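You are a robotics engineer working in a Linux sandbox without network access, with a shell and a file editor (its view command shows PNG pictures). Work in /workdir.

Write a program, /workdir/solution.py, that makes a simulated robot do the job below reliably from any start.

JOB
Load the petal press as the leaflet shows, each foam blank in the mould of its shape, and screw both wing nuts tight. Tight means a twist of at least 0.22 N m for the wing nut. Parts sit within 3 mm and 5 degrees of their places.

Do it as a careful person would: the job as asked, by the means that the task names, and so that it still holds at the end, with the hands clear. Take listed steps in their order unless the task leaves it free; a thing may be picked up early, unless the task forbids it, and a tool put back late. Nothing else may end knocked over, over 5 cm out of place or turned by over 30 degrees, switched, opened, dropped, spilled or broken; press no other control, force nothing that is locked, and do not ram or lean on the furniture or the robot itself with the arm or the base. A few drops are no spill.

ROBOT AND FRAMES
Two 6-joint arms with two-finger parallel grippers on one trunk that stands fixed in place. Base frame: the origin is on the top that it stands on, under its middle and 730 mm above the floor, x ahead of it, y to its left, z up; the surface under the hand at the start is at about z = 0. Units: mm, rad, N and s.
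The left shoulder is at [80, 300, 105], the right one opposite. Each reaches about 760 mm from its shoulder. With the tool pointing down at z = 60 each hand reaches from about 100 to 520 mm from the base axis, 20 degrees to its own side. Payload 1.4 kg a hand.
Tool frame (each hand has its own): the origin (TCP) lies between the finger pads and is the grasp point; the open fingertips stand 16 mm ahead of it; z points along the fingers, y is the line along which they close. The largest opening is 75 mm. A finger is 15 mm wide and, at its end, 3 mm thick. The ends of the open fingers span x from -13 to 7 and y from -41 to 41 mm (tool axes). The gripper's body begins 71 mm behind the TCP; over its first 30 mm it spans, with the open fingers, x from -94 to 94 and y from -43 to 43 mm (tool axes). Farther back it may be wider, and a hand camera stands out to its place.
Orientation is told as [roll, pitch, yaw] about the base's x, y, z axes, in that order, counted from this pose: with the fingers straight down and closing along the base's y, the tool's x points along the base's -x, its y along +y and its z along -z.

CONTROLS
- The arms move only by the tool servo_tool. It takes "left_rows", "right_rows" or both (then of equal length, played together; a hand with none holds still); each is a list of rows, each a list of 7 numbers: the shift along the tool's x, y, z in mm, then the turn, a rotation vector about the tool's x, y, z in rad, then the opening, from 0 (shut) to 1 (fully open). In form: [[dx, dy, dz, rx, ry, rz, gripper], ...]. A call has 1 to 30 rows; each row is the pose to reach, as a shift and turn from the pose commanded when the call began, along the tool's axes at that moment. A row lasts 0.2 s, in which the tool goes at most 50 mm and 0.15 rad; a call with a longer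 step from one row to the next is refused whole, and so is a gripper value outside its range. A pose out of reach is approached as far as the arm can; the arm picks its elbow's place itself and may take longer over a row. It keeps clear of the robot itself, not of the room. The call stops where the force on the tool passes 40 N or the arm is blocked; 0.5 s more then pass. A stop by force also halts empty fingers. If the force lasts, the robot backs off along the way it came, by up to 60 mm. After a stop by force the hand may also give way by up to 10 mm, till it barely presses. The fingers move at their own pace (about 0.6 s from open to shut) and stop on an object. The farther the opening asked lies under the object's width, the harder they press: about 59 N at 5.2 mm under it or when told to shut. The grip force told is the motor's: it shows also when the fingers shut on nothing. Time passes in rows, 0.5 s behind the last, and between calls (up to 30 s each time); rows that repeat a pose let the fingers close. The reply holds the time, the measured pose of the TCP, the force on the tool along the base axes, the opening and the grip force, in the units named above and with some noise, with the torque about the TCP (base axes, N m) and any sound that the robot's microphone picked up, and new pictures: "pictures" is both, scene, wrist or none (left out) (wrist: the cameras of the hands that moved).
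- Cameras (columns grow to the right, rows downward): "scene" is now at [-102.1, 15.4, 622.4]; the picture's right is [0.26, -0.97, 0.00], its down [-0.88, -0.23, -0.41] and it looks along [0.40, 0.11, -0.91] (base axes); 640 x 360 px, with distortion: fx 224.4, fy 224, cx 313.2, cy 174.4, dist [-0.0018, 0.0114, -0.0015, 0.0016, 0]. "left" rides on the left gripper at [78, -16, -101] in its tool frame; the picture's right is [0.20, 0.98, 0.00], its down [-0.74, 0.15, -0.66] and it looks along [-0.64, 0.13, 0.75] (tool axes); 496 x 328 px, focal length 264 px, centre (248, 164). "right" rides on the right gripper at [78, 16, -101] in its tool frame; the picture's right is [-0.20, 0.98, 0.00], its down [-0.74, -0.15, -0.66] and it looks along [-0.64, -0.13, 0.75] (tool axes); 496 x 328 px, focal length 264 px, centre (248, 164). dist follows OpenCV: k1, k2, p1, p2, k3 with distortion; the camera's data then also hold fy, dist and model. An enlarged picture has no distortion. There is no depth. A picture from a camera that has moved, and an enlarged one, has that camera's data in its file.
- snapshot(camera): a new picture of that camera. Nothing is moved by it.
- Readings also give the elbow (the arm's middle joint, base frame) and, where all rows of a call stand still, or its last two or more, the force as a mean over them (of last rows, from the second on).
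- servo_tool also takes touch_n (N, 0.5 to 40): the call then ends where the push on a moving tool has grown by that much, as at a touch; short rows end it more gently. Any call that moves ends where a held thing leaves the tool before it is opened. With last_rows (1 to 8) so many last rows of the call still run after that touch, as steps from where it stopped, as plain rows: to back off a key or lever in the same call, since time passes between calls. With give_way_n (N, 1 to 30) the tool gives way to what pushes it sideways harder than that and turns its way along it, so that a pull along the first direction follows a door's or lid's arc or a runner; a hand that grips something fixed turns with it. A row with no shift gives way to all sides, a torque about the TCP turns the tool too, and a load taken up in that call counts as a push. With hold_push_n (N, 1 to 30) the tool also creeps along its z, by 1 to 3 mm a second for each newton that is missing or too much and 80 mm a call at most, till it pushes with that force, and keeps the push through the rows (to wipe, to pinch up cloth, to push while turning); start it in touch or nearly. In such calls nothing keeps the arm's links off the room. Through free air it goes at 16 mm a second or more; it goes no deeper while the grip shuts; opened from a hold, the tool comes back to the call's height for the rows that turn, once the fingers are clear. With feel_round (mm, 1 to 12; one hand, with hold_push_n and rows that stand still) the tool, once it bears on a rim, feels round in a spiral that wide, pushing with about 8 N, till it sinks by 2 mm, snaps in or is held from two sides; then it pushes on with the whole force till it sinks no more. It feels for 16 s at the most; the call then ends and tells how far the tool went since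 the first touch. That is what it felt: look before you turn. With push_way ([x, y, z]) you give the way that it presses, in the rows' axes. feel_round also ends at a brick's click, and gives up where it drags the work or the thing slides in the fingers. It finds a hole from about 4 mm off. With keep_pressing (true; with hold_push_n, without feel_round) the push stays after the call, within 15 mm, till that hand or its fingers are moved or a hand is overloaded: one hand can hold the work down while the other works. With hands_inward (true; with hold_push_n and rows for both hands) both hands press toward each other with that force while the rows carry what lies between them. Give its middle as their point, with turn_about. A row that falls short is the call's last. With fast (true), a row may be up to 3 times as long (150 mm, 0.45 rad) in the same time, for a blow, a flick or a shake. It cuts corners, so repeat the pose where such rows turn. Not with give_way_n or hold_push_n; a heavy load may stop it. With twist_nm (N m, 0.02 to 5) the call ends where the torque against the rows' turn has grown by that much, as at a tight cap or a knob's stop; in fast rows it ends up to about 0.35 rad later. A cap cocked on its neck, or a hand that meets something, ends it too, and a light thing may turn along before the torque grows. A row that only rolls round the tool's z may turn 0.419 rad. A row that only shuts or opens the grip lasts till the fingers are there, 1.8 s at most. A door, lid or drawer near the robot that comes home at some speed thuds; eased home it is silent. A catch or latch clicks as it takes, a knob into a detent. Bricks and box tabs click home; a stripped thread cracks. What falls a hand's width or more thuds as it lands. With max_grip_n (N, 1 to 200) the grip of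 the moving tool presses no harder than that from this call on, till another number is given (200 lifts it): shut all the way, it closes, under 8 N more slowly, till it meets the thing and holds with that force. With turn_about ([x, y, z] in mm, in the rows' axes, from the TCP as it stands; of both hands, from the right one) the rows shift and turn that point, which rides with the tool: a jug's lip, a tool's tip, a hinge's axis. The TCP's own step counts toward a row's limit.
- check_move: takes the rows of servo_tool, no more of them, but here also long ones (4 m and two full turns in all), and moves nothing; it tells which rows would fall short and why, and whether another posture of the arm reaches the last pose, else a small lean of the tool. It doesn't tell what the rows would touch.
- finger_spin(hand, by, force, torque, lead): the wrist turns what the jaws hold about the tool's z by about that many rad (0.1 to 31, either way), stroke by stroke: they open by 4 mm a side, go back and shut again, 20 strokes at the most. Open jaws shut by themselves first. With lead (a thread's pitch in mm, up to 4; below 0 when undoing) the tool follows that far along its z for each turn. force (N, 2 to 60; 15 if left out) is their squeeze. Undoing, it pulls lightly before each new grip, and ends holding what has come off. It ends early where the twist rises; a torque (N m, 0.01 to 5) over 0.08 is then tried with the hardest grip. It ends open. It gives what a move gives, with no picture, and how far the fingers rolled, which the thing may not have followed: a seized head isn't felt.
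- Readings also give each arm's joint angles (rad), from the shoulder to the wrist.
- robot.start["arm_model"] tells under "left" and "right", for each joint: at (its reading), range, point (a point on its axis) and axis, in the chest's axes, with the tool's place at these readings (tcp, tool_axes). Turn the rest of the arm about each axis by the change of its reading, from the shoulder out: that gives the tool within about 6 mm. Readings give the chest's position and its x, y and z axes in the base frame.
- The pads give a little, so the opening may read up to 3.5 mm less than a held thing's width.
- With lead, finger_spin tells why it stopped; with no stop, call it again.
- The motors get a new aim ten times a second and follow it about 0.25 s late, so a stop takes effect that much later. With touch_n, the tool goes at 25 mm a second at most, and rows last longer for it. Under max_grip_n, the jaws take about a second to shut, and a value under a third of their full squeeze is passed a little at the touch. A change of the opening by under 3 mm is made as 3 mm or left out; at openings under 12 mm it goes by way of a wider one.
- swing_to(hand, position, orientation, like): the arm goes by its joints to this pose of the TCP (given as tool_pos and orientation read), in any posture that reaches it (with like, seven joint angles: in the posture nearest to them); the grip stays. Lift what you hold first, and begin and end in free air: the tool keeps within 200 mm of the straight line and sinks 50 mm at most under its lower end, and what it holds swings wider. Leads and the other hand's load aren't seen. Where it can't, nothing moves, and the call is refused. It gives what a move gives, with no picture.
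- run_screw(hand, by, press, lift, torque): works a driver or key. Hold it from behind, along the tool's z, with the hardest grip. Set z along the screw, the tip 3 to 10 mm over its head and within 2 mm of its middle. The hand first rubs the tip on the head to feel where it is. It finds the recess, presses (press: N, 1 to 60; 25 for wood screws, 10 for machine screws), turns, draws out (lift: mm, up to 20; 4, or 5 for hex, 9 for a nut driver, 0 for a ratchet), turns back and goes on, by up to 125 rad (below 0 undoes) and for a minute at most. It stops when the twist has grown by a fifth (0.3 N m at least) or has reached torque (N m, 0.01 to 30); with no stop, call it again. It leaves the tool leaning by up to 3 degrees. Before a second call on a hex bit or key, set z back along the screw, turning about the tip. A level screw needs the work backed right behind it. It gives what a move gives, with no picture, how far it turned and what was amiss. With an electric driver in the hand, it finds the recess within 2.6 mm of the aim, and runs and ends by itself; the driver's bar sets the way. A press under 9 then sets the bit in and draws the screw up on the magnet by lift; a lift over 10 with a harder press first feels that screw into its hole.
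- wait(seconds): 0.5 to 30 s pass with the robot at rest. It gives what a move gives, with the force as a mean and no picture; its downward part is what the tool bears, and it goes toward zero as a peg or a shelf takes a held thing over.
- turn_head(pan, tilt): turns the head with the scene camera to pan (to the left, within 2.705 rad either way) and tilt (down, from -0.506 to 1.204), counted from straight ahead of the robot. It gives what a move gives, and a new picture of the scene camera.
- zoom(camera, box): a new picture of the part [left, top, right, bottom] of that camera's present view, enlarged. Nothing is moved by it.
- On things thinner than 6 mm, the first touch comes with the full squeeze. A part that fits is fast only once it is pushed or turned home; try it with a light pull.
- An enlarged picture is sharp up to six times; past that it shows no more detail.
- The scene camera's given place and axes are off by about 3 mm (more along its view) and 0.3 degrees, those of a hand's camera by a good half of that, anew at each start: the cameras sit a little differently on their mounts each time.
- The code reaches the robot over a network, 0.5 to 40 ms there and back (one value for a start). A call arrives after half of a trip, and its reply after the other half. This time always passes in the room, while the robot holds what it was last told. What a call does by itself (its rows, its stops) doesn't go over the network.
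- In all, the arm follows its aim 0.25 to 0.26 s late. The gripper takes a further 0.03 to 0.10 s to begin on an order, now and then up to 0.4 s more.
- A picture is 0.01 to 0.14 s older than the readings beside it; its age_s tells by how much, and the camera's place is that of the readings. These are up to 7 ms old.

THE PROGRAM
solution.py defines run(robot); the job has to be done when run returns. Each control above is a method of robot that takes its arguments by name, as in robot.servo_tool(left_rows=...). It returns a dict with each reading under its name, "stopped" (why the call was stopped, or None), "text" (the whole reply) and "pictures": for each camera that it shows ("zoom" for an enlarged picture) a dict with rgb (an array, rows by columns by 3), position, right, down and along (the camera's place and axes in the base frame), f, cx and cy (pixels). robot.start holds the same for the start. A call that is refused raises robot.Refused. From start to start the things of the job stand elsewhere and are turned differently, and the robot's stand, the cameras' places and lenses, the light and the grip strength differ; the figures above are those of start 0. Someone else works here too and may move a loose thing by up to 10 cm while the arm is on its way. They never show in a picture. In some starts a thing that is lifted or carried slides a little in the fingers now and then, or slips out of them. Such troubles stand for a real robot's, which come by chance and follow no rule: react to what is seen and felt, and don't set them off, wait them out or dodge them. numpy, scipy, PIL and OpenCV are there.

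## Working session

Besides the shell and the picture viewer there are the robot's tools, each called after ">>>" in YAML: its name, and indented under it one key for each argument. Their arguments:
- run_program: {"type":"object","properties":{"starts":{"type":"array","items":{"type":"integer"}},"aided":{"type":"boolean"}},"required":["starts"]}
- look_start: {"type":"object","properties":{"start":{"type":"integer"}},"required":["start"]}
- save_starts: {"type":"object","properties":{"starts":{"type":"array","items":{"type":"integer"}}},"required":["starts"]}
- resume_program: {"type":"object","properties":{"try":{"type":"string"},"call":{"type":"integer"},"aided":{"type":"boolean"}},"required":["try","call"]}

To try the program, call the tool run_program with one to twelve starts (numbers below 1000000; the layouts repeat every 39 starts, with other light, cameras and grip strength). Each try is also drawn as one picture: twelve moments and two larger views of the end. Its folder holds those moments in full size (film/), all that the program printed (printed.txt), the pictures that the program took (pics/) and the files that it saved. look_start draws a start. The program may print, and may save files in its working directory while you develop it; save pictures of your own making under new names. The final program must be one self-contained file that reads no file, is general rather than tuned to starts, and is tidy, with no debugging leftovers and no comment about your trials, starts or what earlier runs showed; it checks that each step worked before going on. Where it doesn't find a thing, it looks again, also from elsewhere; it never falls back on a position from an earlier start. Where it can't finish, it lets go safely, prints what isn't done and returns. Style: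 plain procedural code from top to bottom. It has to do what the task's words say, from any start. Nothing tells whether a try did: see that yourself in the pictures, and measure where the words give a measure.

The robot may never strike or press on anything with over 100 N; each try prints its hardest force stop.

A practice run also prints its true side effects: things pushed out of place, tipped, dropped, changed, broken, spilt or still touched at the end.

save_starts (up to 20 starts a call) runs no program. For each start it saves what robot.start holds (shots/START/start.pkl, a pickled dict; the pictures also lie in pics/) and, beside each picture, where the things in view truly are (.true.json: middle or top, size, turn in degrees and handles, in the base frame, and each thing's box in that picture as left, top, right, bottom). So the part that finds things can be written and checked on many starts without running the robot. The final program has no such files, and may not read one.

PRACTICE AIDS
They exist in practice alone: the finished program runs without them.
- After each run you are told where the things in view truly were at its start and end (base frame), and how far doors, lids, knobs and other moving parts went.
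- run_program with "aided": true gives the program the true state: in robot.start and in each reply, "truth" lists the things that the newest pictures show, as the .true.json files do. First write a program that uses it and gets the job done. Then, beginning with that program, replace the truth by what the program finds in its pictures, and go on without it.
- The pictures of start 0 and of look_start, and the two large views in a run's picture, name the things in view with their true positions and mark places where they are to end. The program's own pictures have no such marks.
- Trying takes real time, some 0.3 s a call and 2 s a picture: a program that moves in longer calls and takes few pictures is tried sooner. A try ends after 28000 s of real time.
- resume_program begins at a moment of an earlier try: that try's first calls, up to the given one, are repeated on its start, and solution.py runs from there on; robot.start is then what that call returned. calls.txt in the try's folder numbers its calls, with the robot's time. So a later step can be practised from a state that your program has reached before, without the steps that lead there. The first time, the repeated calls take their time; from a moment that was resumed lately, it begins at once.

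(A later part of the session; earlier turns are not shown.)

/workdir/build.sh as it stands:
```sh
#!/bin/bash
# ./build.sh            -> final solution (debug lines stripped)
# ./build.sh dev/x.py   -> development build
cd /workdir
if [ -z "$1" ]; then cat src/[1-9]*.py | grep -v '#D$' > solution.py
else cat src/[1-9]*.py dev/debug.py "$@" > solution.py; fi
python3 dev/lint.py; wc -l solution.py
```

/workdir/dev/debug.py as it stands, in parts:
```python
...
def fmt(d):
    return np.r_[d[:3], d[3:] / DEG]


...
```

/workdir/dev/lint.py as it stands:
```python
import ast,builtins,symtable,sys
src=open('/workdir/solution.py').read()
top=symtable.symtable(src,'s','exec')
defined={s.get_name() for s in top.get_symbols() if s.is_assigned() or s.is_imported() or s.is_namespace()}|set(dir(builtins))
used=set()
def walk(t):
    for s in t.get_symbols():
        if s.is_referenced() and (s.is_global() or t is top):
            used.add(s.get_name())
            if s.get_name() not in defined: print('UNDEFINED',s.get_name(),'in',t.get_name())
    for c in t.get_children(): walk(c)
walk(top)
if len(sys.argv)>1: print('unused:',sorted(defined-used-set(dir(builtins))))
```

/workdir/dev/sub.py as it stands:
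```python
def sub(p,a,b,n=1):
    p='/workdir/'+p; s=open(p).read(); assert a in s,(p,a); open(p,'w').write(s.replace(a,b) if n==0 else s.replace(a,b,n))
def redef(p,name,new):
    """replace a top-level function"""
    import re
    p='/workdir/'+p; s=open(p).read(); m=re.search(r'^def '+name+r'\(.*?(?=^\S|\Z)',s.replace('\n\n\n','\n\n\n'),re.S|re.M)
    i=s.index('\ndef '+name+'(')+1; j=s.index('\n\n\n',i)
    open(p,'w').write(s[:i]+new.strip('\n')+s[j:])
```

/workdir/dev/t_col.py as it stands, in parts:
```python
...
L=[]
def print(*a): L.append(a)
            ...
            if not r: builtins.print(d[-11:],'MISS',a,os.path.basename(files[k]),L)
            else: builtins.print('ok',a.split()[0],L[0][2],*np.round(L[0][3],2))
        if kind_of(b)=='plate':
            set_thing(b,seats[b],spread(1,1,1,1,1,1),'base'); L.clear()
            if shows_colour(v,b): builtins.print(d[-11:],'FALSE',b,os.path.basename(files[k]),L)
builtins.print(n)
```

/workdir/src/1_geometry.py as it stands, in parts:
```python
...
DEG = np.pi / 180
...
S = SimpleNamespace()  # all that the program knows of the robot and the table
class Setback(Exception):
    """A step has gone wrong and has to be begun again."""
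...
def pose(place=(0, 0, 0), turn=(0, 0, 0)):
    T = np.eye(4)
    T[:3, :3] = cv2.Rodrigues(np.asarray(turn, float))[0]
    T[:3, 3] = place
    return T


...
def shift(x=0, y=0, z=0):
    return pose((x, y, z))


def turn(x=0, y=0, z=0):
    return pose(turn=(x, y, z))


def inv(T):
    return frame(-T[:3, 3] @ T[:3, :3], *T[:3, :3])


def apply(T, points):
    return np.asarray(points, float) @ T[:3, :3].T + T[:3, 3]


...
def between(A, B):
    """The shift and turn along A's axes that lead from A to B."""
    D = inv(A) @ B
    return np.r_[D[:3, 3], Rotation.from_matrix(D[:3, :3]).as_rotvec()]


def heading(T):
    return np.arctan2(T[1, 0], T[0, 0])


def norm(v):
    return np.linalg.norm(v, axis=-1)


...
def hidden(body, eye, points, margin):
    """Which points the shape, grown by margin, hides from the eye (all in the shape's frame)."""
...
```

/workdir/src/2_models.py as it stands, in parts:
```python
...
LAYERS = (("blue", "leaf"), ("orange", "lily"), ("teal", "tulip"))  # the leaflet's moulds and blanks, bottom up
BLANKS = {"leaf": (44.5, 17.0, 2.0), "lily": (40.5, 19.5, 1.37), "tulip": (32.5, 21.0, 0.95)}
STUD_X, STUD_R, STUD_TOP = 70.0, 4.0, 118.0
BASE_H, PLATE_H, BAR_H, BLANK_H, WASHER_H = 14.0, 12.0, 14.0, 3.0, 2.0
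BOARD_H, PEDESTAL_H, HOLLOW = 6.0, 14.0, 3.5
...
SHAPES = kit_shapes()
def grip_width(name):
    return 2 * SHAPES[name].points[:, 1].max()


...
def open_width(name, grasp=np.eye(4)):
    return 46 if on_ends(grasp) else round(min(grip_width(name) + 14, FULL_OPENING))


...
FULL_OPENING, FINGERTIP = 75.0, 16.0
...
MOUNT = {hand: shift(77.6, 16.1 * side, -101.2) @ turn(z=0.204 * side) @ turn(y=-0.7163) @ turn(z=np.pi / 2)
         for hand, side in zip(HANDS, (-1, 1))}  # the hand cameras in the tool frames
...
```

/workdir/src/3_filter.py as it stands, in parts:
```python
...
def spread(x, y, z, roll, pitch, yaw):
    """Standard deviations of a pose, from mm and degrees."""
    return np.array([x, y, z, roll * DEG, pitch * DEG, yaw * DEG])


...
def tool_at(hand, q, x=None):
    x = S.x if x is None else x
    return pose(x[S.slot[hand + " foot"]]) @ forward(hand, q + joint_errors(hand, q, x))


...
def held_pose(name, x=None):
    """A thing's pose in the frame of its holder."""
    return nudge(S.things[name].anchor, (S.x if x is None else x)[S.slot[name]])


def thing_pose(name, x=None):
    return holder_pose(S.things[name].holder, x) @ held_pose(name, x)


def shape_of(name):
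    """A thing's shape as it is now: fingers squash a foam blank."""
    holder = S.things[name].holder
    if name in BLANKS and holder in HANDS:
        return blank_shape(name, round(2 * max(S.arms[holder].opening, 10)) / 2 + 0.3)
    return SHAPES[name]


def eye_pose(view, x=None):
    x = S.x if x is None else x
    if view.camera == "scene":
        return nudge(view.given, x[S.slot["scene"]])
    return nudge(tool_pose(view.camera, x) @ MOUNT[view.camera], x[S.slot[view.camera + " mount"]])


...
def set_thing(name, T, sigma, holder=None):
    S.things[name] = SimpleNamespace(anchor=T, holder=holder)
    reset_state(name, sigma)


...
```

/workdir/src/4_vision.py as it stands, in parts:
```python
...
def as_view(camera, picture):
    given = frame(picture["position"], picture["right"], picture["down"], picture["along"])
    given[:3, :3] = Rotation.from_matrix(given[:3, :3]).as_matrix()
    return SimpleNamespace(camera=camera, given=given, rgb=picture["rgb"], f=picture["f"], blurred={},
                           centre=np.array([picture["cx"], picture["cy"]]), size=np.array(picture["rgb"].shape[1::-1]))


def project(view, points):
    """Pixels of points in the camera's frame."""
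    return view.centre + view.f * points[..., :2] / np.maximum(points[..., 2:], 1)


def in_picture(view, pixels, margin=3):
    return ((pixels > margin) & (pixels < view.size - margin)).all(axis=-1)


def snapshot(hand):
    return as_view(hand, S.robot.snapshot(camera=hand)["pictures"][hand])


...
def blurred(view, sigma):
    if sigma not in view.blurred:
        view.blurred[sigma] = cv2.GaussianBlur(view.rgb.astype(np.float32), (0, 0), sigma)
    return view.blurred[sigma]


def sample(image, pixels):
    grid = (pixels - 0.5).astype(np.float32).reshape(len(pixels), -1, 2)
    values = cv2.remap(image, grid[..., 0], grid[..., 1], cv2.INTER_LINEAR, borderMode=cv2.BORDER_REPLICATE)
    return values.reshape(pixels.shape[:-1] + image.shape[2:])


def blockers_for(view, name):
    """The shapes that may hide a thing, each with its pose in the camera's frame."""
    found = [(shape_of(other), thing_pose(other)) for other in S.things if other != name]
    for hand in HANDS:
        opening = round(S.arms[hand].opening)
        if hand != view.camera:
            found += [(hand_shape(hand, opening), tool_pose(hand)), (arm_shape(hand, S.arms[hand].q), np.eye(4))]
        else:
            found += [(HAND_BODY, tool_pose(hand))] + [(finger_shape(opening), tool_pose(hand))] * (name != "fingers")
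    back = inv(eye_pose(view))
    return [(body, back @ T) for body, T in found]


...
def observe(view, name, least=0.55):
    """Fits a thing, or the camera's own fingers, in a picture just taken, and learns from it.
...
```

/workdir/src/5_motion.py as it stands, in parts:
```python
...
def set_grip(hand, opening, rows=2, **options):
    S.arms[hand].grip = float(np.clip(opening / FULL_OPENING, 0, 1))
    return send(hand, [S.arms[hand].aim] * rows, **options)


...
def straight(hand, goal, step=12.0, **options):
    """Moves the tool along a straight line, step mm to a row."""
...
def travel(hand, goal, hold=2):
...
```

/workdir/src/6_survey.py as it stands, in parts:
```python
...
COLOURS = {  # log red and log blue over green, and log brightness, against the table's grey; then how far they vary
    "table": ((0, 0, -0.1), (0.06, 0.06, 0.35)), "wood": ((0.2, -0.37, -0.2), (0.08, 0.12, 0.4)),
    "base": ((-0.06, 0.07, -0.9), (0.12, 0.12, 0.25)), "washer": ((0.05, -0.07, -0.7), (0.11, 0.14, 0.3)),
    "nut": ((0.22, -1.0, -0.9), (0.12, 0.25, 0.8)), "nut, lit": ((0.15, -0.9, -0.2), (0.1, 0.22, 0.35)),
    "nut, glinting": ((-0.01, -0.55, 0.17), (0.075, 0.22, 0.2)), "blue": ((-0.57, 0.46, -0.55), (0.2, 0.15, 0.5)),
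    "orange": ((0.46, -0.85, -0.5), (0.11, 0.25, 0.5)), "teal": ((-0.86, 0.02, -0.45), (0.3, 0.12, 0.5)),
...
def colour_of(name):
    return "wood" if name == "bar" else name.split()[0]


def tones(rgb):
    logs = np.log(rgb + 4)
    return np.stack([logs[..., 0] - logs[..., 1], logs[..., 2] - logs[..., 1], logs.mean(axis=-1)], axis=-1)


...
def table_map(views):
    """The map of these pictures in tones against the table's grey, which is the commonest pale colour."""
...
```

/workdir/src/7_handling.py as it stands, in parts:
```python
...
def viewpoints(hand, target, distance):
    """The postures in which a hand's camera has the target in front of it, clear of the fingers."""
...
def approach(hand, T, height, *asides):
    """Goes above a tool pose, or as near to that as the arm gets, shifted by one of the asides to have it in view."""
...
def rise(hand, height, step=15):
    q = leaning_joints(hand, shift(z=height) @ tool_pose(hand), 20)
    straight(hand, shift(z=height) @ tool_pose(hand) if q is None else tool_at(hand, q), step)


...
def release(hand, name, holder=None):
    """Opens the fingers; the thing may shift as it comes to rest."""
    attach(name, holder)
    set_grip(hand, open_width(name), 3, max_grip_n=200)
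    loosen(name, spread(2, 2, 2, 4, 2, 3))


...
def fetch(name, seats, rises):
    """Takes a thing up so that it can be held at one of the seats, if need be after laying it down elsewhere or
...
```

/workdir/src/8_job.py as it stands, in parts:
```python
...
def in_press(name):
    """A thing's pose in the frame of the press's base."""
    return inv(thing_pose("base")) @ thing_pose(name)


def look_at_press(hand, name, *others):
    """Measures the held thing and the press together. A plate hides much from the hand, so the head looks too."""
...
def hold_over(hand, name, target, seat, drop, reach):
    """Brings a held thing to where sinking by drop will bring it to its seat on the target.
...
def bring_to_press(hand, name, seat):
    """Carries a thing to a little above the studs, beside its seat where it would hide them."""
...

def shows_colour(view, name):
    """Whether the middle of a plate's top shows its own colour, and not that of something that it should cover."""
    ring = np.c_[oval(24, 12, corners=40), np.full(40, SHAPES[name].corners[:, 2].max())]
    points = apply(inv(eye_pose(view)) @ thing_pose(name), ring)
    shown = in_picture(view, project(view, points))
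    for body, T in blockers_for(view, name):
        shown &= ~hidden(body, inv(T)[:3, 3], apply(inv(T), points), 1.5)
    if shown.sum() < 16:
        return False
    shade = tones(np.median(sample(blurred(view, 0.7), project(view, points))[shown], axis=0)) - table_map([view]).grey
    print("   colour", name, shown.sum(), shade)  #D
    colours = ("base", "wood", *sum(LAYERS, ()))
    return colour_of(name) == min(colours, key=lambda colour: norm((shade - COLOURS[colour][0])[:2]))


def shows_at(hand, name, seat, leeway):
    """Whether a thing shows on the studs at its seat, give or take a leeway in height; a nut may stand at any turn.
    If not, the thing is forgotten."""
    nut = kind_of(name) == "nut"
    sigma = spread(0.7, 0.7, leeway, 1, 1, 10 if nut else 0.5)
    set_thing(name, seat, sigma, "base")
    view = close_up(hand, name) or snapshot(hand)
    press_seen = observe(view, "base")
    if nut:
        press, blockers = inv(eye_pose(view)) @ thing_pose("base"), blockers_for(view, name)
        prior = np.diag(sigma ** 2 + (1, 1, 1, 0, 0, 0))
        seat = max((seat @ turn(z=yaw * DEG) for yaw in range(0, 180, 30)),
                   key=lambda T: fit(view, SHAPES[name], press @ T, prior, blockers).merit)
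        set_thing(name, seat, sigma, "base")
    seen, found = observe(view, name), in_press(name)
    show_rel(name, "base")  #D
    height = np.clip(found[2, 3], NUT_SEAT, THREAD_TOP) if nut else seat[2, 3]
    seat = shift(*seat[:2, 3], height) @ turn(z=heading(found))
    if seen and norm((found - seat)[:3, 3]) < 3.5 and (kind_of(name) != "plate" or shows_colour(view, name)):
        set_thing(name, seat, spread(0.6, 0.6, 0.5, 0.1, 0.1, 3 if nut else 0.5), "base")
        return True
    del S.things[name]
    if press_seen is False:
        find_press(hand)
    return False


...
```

```bash
cd /workdir && python3 - <<'EOF'
exec(open('dev/sub.py').read())
redef('src/8_job.py','shows_colour','''
def shows_colour(view, name):
    """Whether the middle of a plate's top shows its own colour, and not that of something that it should cover."""
    middle = list(product(range(-24, 25, 2), range(-9, 10), [SHAPES[name].corners[:, 2].max()]))
    points = apply(inv(eye_pose(view)) @ thing_pose(name), middle)
    shown = in_picture(view, project(view, points))
    for body, T in blockers_for(view, name):
        shown &= ~hidden(body, inv(T)[:3, 3], apply(inv(T), points), 1.5)
    shades = tones(sample(blurred(view, 0.5), project(view, points)))[shown] - table_map([view]).grey
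    colours = ("base", "wood", *sum(LAYERS, ()))
    nearest = np.argmin([norm((shades - COLOURS[colour][0])[:, :2]) for colour in colours], axis=0)
    print("   colour", name, shown.mean(), np.mean(nearest == colours.index(colour_of(name))))  #D
    return shown.mean() > 0.3 and np.mean(nearest == colours.index(colour_of(name))) > 0.35
''')
sub('dev/t_col.py',"*np.round(L[0][3],2)","L[0][3]")
sub('dev/t_col.py',"            if shows_colour(v,b): builtins.print(d[-11:],'FALSE',b,os.path.basename(files[k]),L)","            if shows_colour(v,b): builtins.print(d[-11:],'FALSE',b,os.path.basename(files[k]),L)\n            elif L[0][2]>0.3: builtins.print('ok','not-'+b.replace(' ','-'),L[0][2],L[0][3])")
sub('dev/t_col.py',"'ok',a.split()[0]","'ok',a.replace(' ','-')")
EOF
(timeout 550 python3 dev/t_col.py 057 > /tmp/c1.txt 2>&1 & timeout 550 python3 dev/t_col.py 058 > /tmp/c2.txt 2>&1; wait); cat /tmp/c1.txt /tmp/c2.txt | grep -v '^ok' | cut -c1-200;  cat /tmp/c1.txt /tmp/c2.txt | grep '^ok' | python3 -c "
import sys,numpy as np
np.set_printoptions(precision=2)
R={}
for l in sys.stdin: w=l.split(); R.setdefault(w[1],[]).append([float(x) for x in w[2:]])
for k,v in sorted(R.items()): print(k,len(v),np.min(v,0),np.median(v,0),np.max(v,0))"
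```

```text
057_start78 MISS orange cover 426_right.png [('   colour', 'orange cover', np.float64(0.8), np.float64(0.18947368421052632))]
057_start80 FALSE blue cover 154_left.png [('   colour', 'blue cover', np.float64(1.0), np.float64(0.40842105263157896))]
057_start80 MISS orange mould 285_left.png [('   colour', 'orange mould', np.float64(0.15789473684210525), np.float64(1.0))]
057_start83 FALSE blue cover 164_left.png [('   colour', 'blue cover', np.float64(1.0), np.float64(0.4357894736842105))]
057_start84 FALSE blue cover 152_left.png [('   colour', 'blue cover', np.float64(1.0), np.float64(0.35578947368421054))]
057_start85 FALSE blue cover 159_left.png [('   colour', 'blue cover', np.float64(1.0), np.float64(0.5326315789473685))]
057_start90 MISS orange cover 377_left.png [('   colour', 'orange cover', np.float64(0.8505263157894737), np.float64(0.3415841584158416))]
057_start91 FALSE blue cover 236_left.png [('   colour', 'blue cover', np.float64(1.0), np.float64(0.4694736842105263))]
78
058_start52 FALSE blue cover 152_left.png [('   colour', 'blue cover', np.float64(1.0), np.float64(0.4463157894736842))]
058_start79 MISS orange cover 309_right.png [('   colour', 'orange cover', np.float64(1.0), np.float64(0.09263157894736843))]
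058_start86 FALSE blue cover 169_left.png [('   colour', 'blue cover', np.float64(1.0), np.float64(0.37473684210526315))]
058_start86 MISS orange cover 327_right.png [('   colour', 'orange cover', np.float64(0.6652631578947369), np.float64(0.0189873417721519))]
058_start88 MISS orange cover 466_right.png [('   colour', 'orange cover', np.float64(0.5136842105263157), np.float64(0.2581967213114754))]
058_start89 MISS orange cover 383_right.png [('   colour', 'orange cover', np.float64(0.56), np.float64(0.2894736842105263))]
058_start94 FALSE blue cover 196_left.png [('   colour', 'blue cover', np.float64(1.0), np.float64(0.4168421052631579))]
058_start94 MISS orange mould 306_left.png [('   colour', 'orange mould', np.float64(0.11578947368421053), np.float64(1.0))]
058_start96 MISS orange cover 387_right.png [('   colour', 'orange cover', np.float64(0.5305263157894737), np.float64(0.25))]
058_start97 MISS orange cover 356_left.png [('   colour', 'orange cover', np.float64(0.7431578947368421), np.float64(0.3087818696883853))]
84
bar 23 [1. 1.] [1. 1.] [1. 1.]
blue-cover 23 [0.66 0.53] [0.99 0.62] [1.   0.71]
blue-mould 24 [0.88 1.  ] [1. 1.] [1. 1.]
not-bar 23 [0.72 0.  ] [1. 0.] [1. 0.]
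not-blue-cover 15 [1.   0.02] [1.   0.08] [1.   0.35]
not-orange-cover 23 [1. 0.] [1. 0.] [1.   0.01]
not-orange-mould 23 [0.83 0.  ] [1. 0.] [1. 0.]
not-teal-cover 23 [1. 0.] [1.   0.02] [1.   0.06]
not-teal-mould 23 [0.61 0.  ] [0.97 0.  ] [1. 0.]
orange-cover 15 [0.51 0.35] [1.   0.43] [1.   0.51]
orange-mould 21 [0.32 0.88] [0.99 1.  ] [1. 1.]
teal-cover 23 [0.52 0.42] [1.   0.57] [1.   0.67]
teal-mould 23 [0.93 1.  ] [1. 1.] [1. 1.]
```

```bash
cd /workdir && python3 - <<'EOF'
exec(open('dev/sub.py').read())
sub('src/2_models.py','BLANKS = {','''STACK = ["base", *(name for colour, blank in LAYERS for name in (colour + " mould", blank, colour + " cover")), "bar"]
BLANKS = {''')
redef('src/8_job.py','shows_colour','''
def covers_last(view, name):
    """Whether a plate's own colour shows where that of the part before it in the stack would show without it."""
    points = apply(inv(eye_pose(view)) @ thing_pose(name), list(product(range(-24, 25, 2), range(-9, 10), [0])))
    shown = in_picture(view, project(view, points))
    for body, T in blockers_for(view, name):
        shown &= ~hidden(body, inv(T)[:3, 3], apply(inv(T), points), -1)
    shades = tones(sample(blurred(view, 0.5), project(view, points)))[shown] - table_map([view]).grey
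    own, last = (np.array(COLOURS[colour_of(each)][0][:2]) for each in (name, STACK[STACK.index(name) - 1]))
    shares = (shades[:, :2] - last) @ (own - last) / norm(own - last) ** 2
    print("   colour", name, shown.mean(), np.median(shares))  #D
    return shown.mean() > 0.3 and np.median(shares) > 0.35
''')
sub('src/8_job.py','shows_colour(view, name)):','covers_last(view, name)):')
sub('dev/t_col.py','shows_colour','covers_last',0)
EOF
(timeout 550 python3 dev/t_col.py 057 > /tmp/c1.txt 2>&1 & timeout 550 python3 dev/t_col.py 058 > /tmp/c2.txt 2>&1; wait); cat /tmp/c1.txt /tmp/c2.txt | grep -v '^ok' | cut -c1-200;  cat /tmp/c1.txt /tmp/c2.txt | grep '^ok' | python3 -c "
import sys,numpy as np
np.set_printoptions(precision=2)
R={}
for l in sys.stdin: w=l.split(); R.setdefault(w[1],[]).append([float(x) for x in w[2:]])
for k,v in sorted(R.items()): print(k,len(v),np.min(v,0),np.median(v,0),np.max(v,0))"
```

```text
numpy/_core/fromnumeric.py:3860: RuntimeWarning: Mean of empty slice.
  return _methods._mean(a, axis=axis, dtype=dtype,
numpy/_core/_methods.py:144: RuntimeWarning: invalid value encountered in scalar divide
  ret = ret.dtype.type(ret / rcount)
057_start78 MISS blue cover 235_right.png [('   colour', 'blue cover', np.float64(0.0), np.float64(nan))]
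057_start80 MISS orange mould 285_left.png [('   colour', 'orange mould', np.float64(0.0), np.float64(nan))]
78
numpy/_core/fromnumeric.py:3860: RuntimeWarning: Mean of empty slice.
  return _methods._mean(a, axis=axis, dtype=dtype,
numpy/_core/_methods.py:144: RuntimeWarning: invalid value encountered in scalar divide
  ret = ret.dtype.type(ret / rcount)
058_start79 MISS orange mould 242_left.png [('   colour', 'orange mould', np.float64(0.06315789473684211), np.float64(1.0279302936000363))]
058_start88 FALSE bar 573_left.png [('   colour', 'bar', np.float64(1.0), np.float64(0.3931395950909457))]
058_start92 FALSE bar 439_left.png [('   colour', 'bar', np.float64(1.0), np.float64(0.3771180609433714))]
058_start93 MISS orange mould 323_left.png [('   colour', 'orange mould', np.float64(0.12), np.float64(0.99594455240955))]
058_start94 MISS orange mould 306_left.png [('   colour', 'orange mould', np.float64(0.0), np.float64(nan))]
84
bar 23 [1.   1.01] [1.   1.03] [1.   1.04]
blue-cover 22 [0.57 1.  ] [1.   1.01] [1.   1.02]
blue-mould 24 [0.96 0.93] [1.   1.01] [1.   1.06]
not-bar 21 [0.52 0.16] [1.   0.24] [1.   0.33]
not-blue-cover 23 [ 1.   -0.14] [ 1.   -0.04] [ 1.   -0.01]
not-orange-cover 23 [ 1.   -0.07] [1. 0.] [1.   0.01]
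not-orange-mould 23 [0.66 0.05] [1.  0.1] [1.   0.16]
not-teal-cover 23 [ 1.   -0.08] [ 1.   -0.03] [1.00e+00 2.11e-04]
not-teal-mould 23 [0.74 0.11] [0.96 0.22] [1.   0.34]
orange-cover 23 [0.73 0.39] [0.94 0.55] [1.   0.78]
orange-mould 19 [0.67 0.88] [1.   1.01] [1.   1.03]
teal-cover 23 [0.36 0.85] [1.   0.93] [1.   0.99]
teal-mould 23 [0.93 0.95] [1.   1.06] [1.   1.11]
```

```bash
cd /workdir && python3 - <<'EOF'
exec(open('dev/sub.py').read())
redef('src/8_job.py','covers_last','''
def covers_last(view, name):
    """Whether a plate's own colour shows where that of the part before it in the stack would show without it."""
    points = apply(inv(eye_pose(view)) @ thing_pose(name), list(product(range(-24, 25, 2), range(-9, 10), [4])))
    shown = in_picture(view, project(view, points))
    for body, T in blockers_for(view, name):
        shown &= ~hidden(body, inv(T)[:3, 3], apply(inv(T), points), 0)
    plain = cv2.erode(blurred(view, 0.5), np.ones((5, 5)))  # without the white veins of the covers
    shades = tones(sample(plain, project(view, points)))[shown] - table_map([view]).grey
    own, last = (np.array(COLOURS[colour_of(each)][0][:2]) for each in (name, STACK[STACK.index(name) - 1]))
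    shares = (shades[:, :2] - last) @ (own - last) / norm(own - last) ** 2
    print("   colour", name, shown.mean(), np.median(np.r_[shares, 0]))  #D
    return shown.mean() > 0.3 and np.median(shares) > 0.5
''')
EOF
(timeout 550 python3 dev/t_col.py 057 > /tmp/c1.txt 2>&1 & timeout 550 python3 dev/t_col.py 058 > /tmp/c2.txt 2>&1; wait); cat /tmp/c1.txt /tmp/c2.txt | grep -v '^ok' | cut -c1-200;  cat /tmp/c1.txt /tmp/c2.txt | grep '^ok' | python3 -c "
import sys,numpy as np
np.set_printoptions(precision=2,suppress=True)
R={}
for l in sys.stdin: w=l.split(); R.setdefault(w[1],[]).append([float(x) for x in w[2:]])
for k,v in sorted(R.items()): print(k,len(v),np.min(v,0),np.median(v,0),np.max(v,0))"
```

```text
057_start80 MISS orange mould 285_left.png [('   colour', 'orange mould', np.float64(0.010526315789473684), np.float64(1.0644449356437629))]
78
058_start79 MISS orange mould 242_left.png [('   colour', 'orange mould', np.float64(0.14947368421052631), np.float64(1.093046222078229))]
058_start93 MISS orange mould 323_left.png [('   colour', 'orange mould', np.float64(0.1957894736842105), np.float64(1.127196632257502))]
058_start94 MISS orange mould 306_left.png [('   colour', 'orange mould', np.float64(0.0), np.float64(0.0))]
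84
bar 23 [1.   1.01] [1.   1.04] [1.   1.07]
blue-cover 23 [0.55 0.99] [1. 1.] [1.   1.01]
blue-mould 24 [0.93 0.96] [1.  1.1] [1.   1.22]
not-bar 23 [ 0.58 -0.09] [ 1.   -0.02] [1.   0.31]
not-blue-cover 23 [ 1.   -0.35] [ 1.   -0.07] [ 1.   -0.02]
not-orange-cover 23 [ 1.   -0.07] [1.   0.01] [1.   0.01]
not-orange-mould 23 [ 0.72 -0.  ] [1.   0.02] [1.   0.14]
not-teal-cover 23 [ 1.   -0.23] [ 1.   -0.07] [ 1.   -0.03]
not-teal-mould 23 [0.67 0.  ] [0.96 0.05] [1.   0.19]
orange-cover 23 [0.64 0.62] [0.91 0.92] [1. 1.]
orange-mould 19 [0.72 0.92] [1.   1.11] [1.   1.24]
teal-cover 23 [0.41 0.88] [1.   1.01] [1.   1.03]
teal-mould 23 [0.93 0.98] [1.   1.13] [1.   1.27]
```

```bash
cd /workdir && grep -h 'TRUTH.*blank' runs/058_start88/log.txt | head -8; python3 - <<'EOF'
exec(open('dev/sub.py').read())
sub('src/4_vision.py','''    found = [(shape_of(other), thing_pose(other)) for other in S.things if other != name]''','''    sunk = shift(z=-2 * (name in BLANKS))  # the moulds' shapes have no hollows
    found = [(shape_of(other), sunk @ thing_pose(other)) for other in S.things if other != name]''')
EOF
cat > dev/e30.py <<'EOF'


import copy
RNG = np.random.default_rng()
TRIAL = {}


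def steps():
    level = BASE_H
    for colour, blank in LAYERS:
        yield colour + " mould", shift(z=level), None
        yield blank, shift(z=level + PLATE_H), colour + " mould"
        level += PLATE_H


def covers_last(view, name):
    return True


def plain_state():
    state = {k: v for k, v in vars(S).items() if k not in ("robot", "ground", "table", "lenses")}
    state["reply"] = None
    return copy.deepcopy(state)


def blank_truth(reply, name):
    t = [t for t in reply.get("truth") or [] if t["name"] == name + " blank"]
    return (t[0]["centre"], t[0]["yaw"], t[0]["tilt"]) if t else None


def measure(hand, name, mould, tag):
    keep = S.x.copy(), S.P.copy(), copy.deepcopy(S.things)
    r = S.robot.snapshot(camera=hand); view = as_view(hand, r["pictures"][hand])
    observe(view, mould)
    set_thing(name, in_press(mould) @ shift(z=PLATE_H - 1), spread(2.5, 2.5, 1.5, 3, 2, 4), "base")
    ok = observe(view, name)
    D = inv(thing_pose(mould)) @ thing_pose(name)
    print("@", tag, name, ok, fmt(between(pose(), D)), blank_truth(r, name), S.arms[hand].opening)
    S.x, S.P, S.things = keep


def lay_in(hand, name, mould, seat):
    k = TRIAL[name] = TRIAL.get(name, 0) + 1
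    bring_to_press(hand, name, seat)
    over = turn(z=np.pi * (np.cos(heading(inv(in_press(mould)) @ seat)) < 0)) @ shift(z=PLATE_H)
    approach(hand, thing_pose(mould) @ over @ inv(held_pose(name)), 30)
    look_at_press(hand, name, mould)
    tips = apply(inv(held_pose(name)), [(-5, 0, FINGERTIP), (6, 0, FINGERTIP)])[:, 2].min()
    over = over @ shift(z=1.8 - min(tips, 0))
    if k == 1:
        sign = RNG.choice((-1, 1))
        over = [shift(x=sign * RNG.uniform(2.2, 3.5)), shift(y=sign * RNG.uniform(1.6, 2.8)), turn(z=sign * RNG.uniform(3, 5) * DEG)][RNG.integers(3)] @ over
    straight(hand, shift(z=2) @ thing_pose(mould) @ over @ inv(held_pose(name)), 8)
    hold_over(hand, name, mould, over, 0, 0.6 * BLANKS[name][0])
    D = inv(thing_pose(mould)) @ thing_pose(name)
    if D[0, 0] < 0: D = D @ turn(z=np.pi)
    slow = RNG.integers(2)
    print("@ held", name, k, "slow" if slow else "fast", fmt(between(pose(), D)), S.arms[hand].opening, "in hand", fmt(between(turn(x=np.pi), inv(held_pose(name)))))
    if slow:
        for opening in np.arange(S.arms[hand].opening + 3.1, grip_width(name) + 6, 3.1):
            set_grip(hand, opening, 1, max_grip_n=200)
    release(hand, name, "base")
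    measure(hand, name, mould, "released")
    if k > 1:
        for opening in (0.8 * grip_width(name), open_width(name)):
            set_grip(hand, opening, 3)
        measure(hand, name, mould, "tucked")
    if S.arms[hand].opening < open_width(name) - 4:
        set_grip(hand, grip_width(name) - 4, 3)
        rise(hand, 8, 4)
        set_grip(hand, open_width(name), 3)


real_is_in_place = is_in_place


def is_in_place(hand, name, seat, mould=None):
    if not mould:
        return real_is_in_place(hand, name, seat)
    S.things.pop(name, None)
    target = (thing_pose("base") @ seat)[:3, 3]
    def direction(q):
        d = apply(tool_at(hand, q), MOUNT[hand][:3, 3]) - target
        return d / norm(d)
    postures, used, record, truth = viewpoints(hand, target, 190), [], [], None
    for k in range(4):
        if k:
            if not postures: break
            postures.sort(key=lambda q: min(norm(direction(q) - u) for u in used))
            travel(hand, postures.pop(), hold=3)
        used.append(direction(S.arms[hand].q))
        r = S.robot.snapshot(camera=hand); view = as_view(hand, r["pictures"][hand])
        truth = blank_truth(r, name) or truth
        record.append((copy.deepcopy(S.arms), copy.deepcopy(view), plain_state() if k == 0 else None))
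        observe(view, "base"); observe(view, mould)
    inside = truth is not None and abs(truth[0][2] - (seat[2, 3] - 2)) < 1.1 and truth[2] < 1.5
    print("@ check", name, inside, truth, seat[2, 3])
    pickle.dump((name, mould, hand, seat, truth, record), open(f"check_{name}_{TRIAL.get(name, 0)}.pkl", "wb"))
    if inside or TRIAL.get(name, 0) >= 4:
        set_thing(name, in_press(mould) @ shift(z=PLATE_H - HOLLOW), spread(0.6, 0.6, 0.5, 0.1, 0.1, 1), "base")
        return True
    if truth is not None and abs(truth[0][2] - seat[2, 3]) < 5:
        set_thing(name, pose((*(thing_pose(mould))[:2, 3], (thing_pose("base") @ seat)[2, 3]), (0, 0, heading(thing_pose(mould)))), spread(3, 3, 1, 1, 1, 5))
        TRIAL["again"] = True
    return False


real_load = load


def load(name, seat, mould):
    if TRIAL.pop("again", False):
        hand, place = fetch(name, [thing_pose("base") @ seat], (6, 30))
        seat = inv(thing_pose("base")) @ place
        with suppress(Slip):
            lay_in(hand, name, mould, seat)
        rise(hand, 30)
        if not is_in_place(hand, name, seat, mould):
            raise Setback(f"the {name} isn't in its place")
    else:
        real_load(name, seat, mould)


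real_print = print


def print(*a):
    if a and isinstance(a[0], str) and a[0].startswith("! setback") and "isn't in its place" in str(a[1]):
        return real_print("  ", *a)
    real_print(*a)
EOF
./build.sh dev/r0.py dev/e30.py
```

```text
   TRUTH leaf blank (349.0, 378.0, 41.0) -93.0 1
   TRUTH leaf blank (274.0, 203.0, 143.0) -154.0 2
   TRUTH leaf blank (271.0, 203.0, 55.0) -155.0 1
   TRUTH leaf blank (273.0, 205.0, 32.0) -154.0 1
   TRUTH leaf blank (274.0, 203.0, 26.0) -155.0 4
   TRUTH leaf blank (274.0, 203.0, 24.0) -154.0 0
   TRUTH lily blank (455.0, 362.0, 18.0) -97.0 16
   TRUTH lily blank (454.0, 362.0, 15.0) -97.0 0
2360 solution.py
```

```bash
cd /workdir && ls && wc -l src/*.py && cat dev/e30.py && cat build.sh
```

```text
__pycache__
bak
build.sh
dev
mont.py
old
pics
runs
shots
solution.py
src
start0
  159 src/1_geometry.py
  157 src/2_models.py
  159 src/3_filter.py
  223 src/4_vision.py
  295 src/5_motion.py
  252 src/6_survey.py
  424 src/7_handling.py
  304 src/8_job.py
   79 src/9_run.py
 2052 total


import copy
RNG = np.random.default_rng()
TRIAL = {}


def steps():
    level = BASE_H
    for colour, blank in LAYERS:
        yield colour + " mould", shift(z=level), None
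        yield blank, shift(z=level + PLATE_H), colour + " mould"
        level += PLATE_H


def covers_last(view, name):
    return True


def plain_state():
    state = {k: v for k, v in vars(S).items() if k not in ("robot", "ground", "table", "lenses")}
    state["reply"] = None
    return copy.deepcopy(state)


def blank_truth(reply, name):
    t = [t for t in reply.get("truth") or [] if t["name"] == name + " blank"]
    return (t[0]["centre"], t[0]["yaw"], t[0]["tilt"]) if t else None


def measure(hand, name, mould, tag):
    keep = S.x.copy(), S.P.copy(), copy.deepcopy(S.things)
    r = S.robot.snapshot(camera=hand); view = as_view(hand, r["pictures"][hand])
    observe(view, mould)
    set_thing(name, in_press(mould) @ shift(z=PLATE_H - 1), spread(2.5, 2.5, 1.5, 3, 2, 4), "base")
    ok = observe(view, name)
    D = inv(thing_pose(mould)) @ thing_pose(name)
    print("@", tag, name, ok, fmt(between(pose(), D)), blank_truth(r, name), S.arms[hand].opening)
    S.x, S.P, S.things = keep


def lay_in(hand, name, mould, seat):
    k = TRIAL[name] = TRIAL.get(name, 0) + 1
    bring_to_press(hand, name, seat)
    over = turn(z=np.pi * (np.cos(heading(inv(in_press(mould)) @ seat)) < 0)) @ shift(z=PLATE_H)
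    approach(hand, thing_pose(mould) @ over @ inv(held_pose(name)), 30)
    look_at_press(hand, name, mould)
    tips = apply(inv(held_pose(name)), [(-5, 0, FINGERTIP), (6, 0, FINGERTIP)])[:, 2].min()
    over = over @ shift(z=1.8 - min(tips, 0))
    if k == 1:
        sign = RNG.choice((-1, 1))
        over = [shift(x=sign * RNG.uniform(2.2, 3.5)), shift(y=sign * RNG.uniform(1.6, 2.8)), turn(z=sign * RNG.uniform(3, 5) * DEG)][RNG.integers(3)] @ over
    straight(hand, shift(z=2) @ thing_pose(mould) @ over @ inv(held_pose(name)), 8)
    hold_over(hand, name, mould, over, 0, 0.6 * BLANKS[name][0])
    D = inv(thing_pose(mould)) @ thing_pose(name)
    if D[0, 0] < 0: D = D @ turn(z=np.pi)
    slow = RNG.integers(2)
    print("@ held", name, k, "slow" if slow else "fast", fmt(between(pose(), D)), S.arms[hand].opening, "in hand", fmt(between(turn(x=np.pi), inv(held_pose(name)))))
    if slow:
        for opening in np.arange(S.arms[hand].opening + 3.1, grip_width(name) + 6, 3.1):
            set_grip(hand, opening, 1, max_grip_n=200)
    release(hand, name, "base")
    measure(hand, name, mould, "released")
    if k > 1:
        for opening in (0.8 * grip_width(name), open_width(name)):
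            set_grip(hand, opening, 3)
        measure(hand, name, mould, "tucked")
    if S.arms[hand].opening < open_width(name) - 4:
        set_grip(hand, grip_width(name) - 4, 3)
        rise(hand, 8, 4)
        set_grip(hand, open_width(name), 3)


real_is_in_place = is_in_place


def is_in_place(hand, name, seat, mould=None):
    if not mould:
        return real_is_in_place(hand, name, seat)
    S.things.pop(name, None)
    target = (thing_pose("base") @ seat)[:3, 3]
    def direction(q):
        d = apply(tool_at(hand, q), MOUNT[hand][:3, 3]) - target
        return d / norm(d)
    postures, used, record, truth = viewpoints(hand, target, 190), [], [], None
    for k in range(4):
        if k:
            if not postures: break
            postures.sort(key=lambda q: min(norm(direction(q) - u) for u in used))
            travel(hand, postures.pop(), hold=3)
        used.append(direction(S.arms[hand].q))
        r = S.robot.snapshot(camera=hand); view = as_view(hand, r["pictures"][hand])
        truth = blank_truth(r, name) or truth
        record.append((copy.deepcopy(S.arms), copy.deepcopy(view), plain_state() if k == 0 else None))
        observe(view, "base"); observe(view, mould)
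    inside = truth is not None and abs(truth[0][2] - (seat[2, 3] - 2)) < 1.1 and truth[2] < 1.5
    print("@ check", name, inside, truth, seat[2, 3])
    pickle.dump((name, mould, hand, seat, truth, record), open(f"check_{name}_{TRIAL.get(name, 0)}.pkl", "wb"))
    if inside or TRIAL.get(name, 0) >= 4:
        set_thing(name, in_press(mould) @ shift(z=PLATE_H - HOLLOW), spread(0.6, 0.6, 0.5, 0.1, 0.1, 1), "base")
        return True
    if truth is not None and abs(truth[0][2] - seat[2, 3]) < 5:
        set_thing(name, pose((*(thing_pose(mould))[:2, 3], (thing_pose("base") @ seat)[2, 3]), (0, 0, heading(thing_pose(mould)))), spread(3, 3, 1, 1, 1, 5))
        TRIAL["again"] = True
    return False


real_load = load


def load(name, seat, mould):
    if TRIAL.pop("again", False):
        hand, place = fetch(name, [thing_pose("base") @ seat], (6, 30))
        seat = inv(thing_pose("base")) @ place
        with suppress(Slip):
            lay_in(hand, name, mould, seat)
        rise(hand, 30)
        if not is_in_place(hand, name, seat, mould):
            raise Setback(f"the {name} isn't in its place")
    else:
        real_load(name, seat, mould)


real_print = print


def print(*a):
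    if a and isinstance(a[0], str) and a[0].startswith("! setback") and "isn't in its place" in str(a[1]):
        return real_print("  ", *a)
    real_print(*a)
#!/bin/bash
# ./build.sh            -> final solution (debug lines stripped)
# ./build.sh dev/x.py   -> development build
cd /workdir
if [ -z "$1" ]; then cat src/[1-9]*.py | grep -v '#D$' > solution.py
else cat src/[1-9]*.py dev/debug.py "$@" > solution.py; fi
python3 dev/lint.py; wc -l solution.py
```

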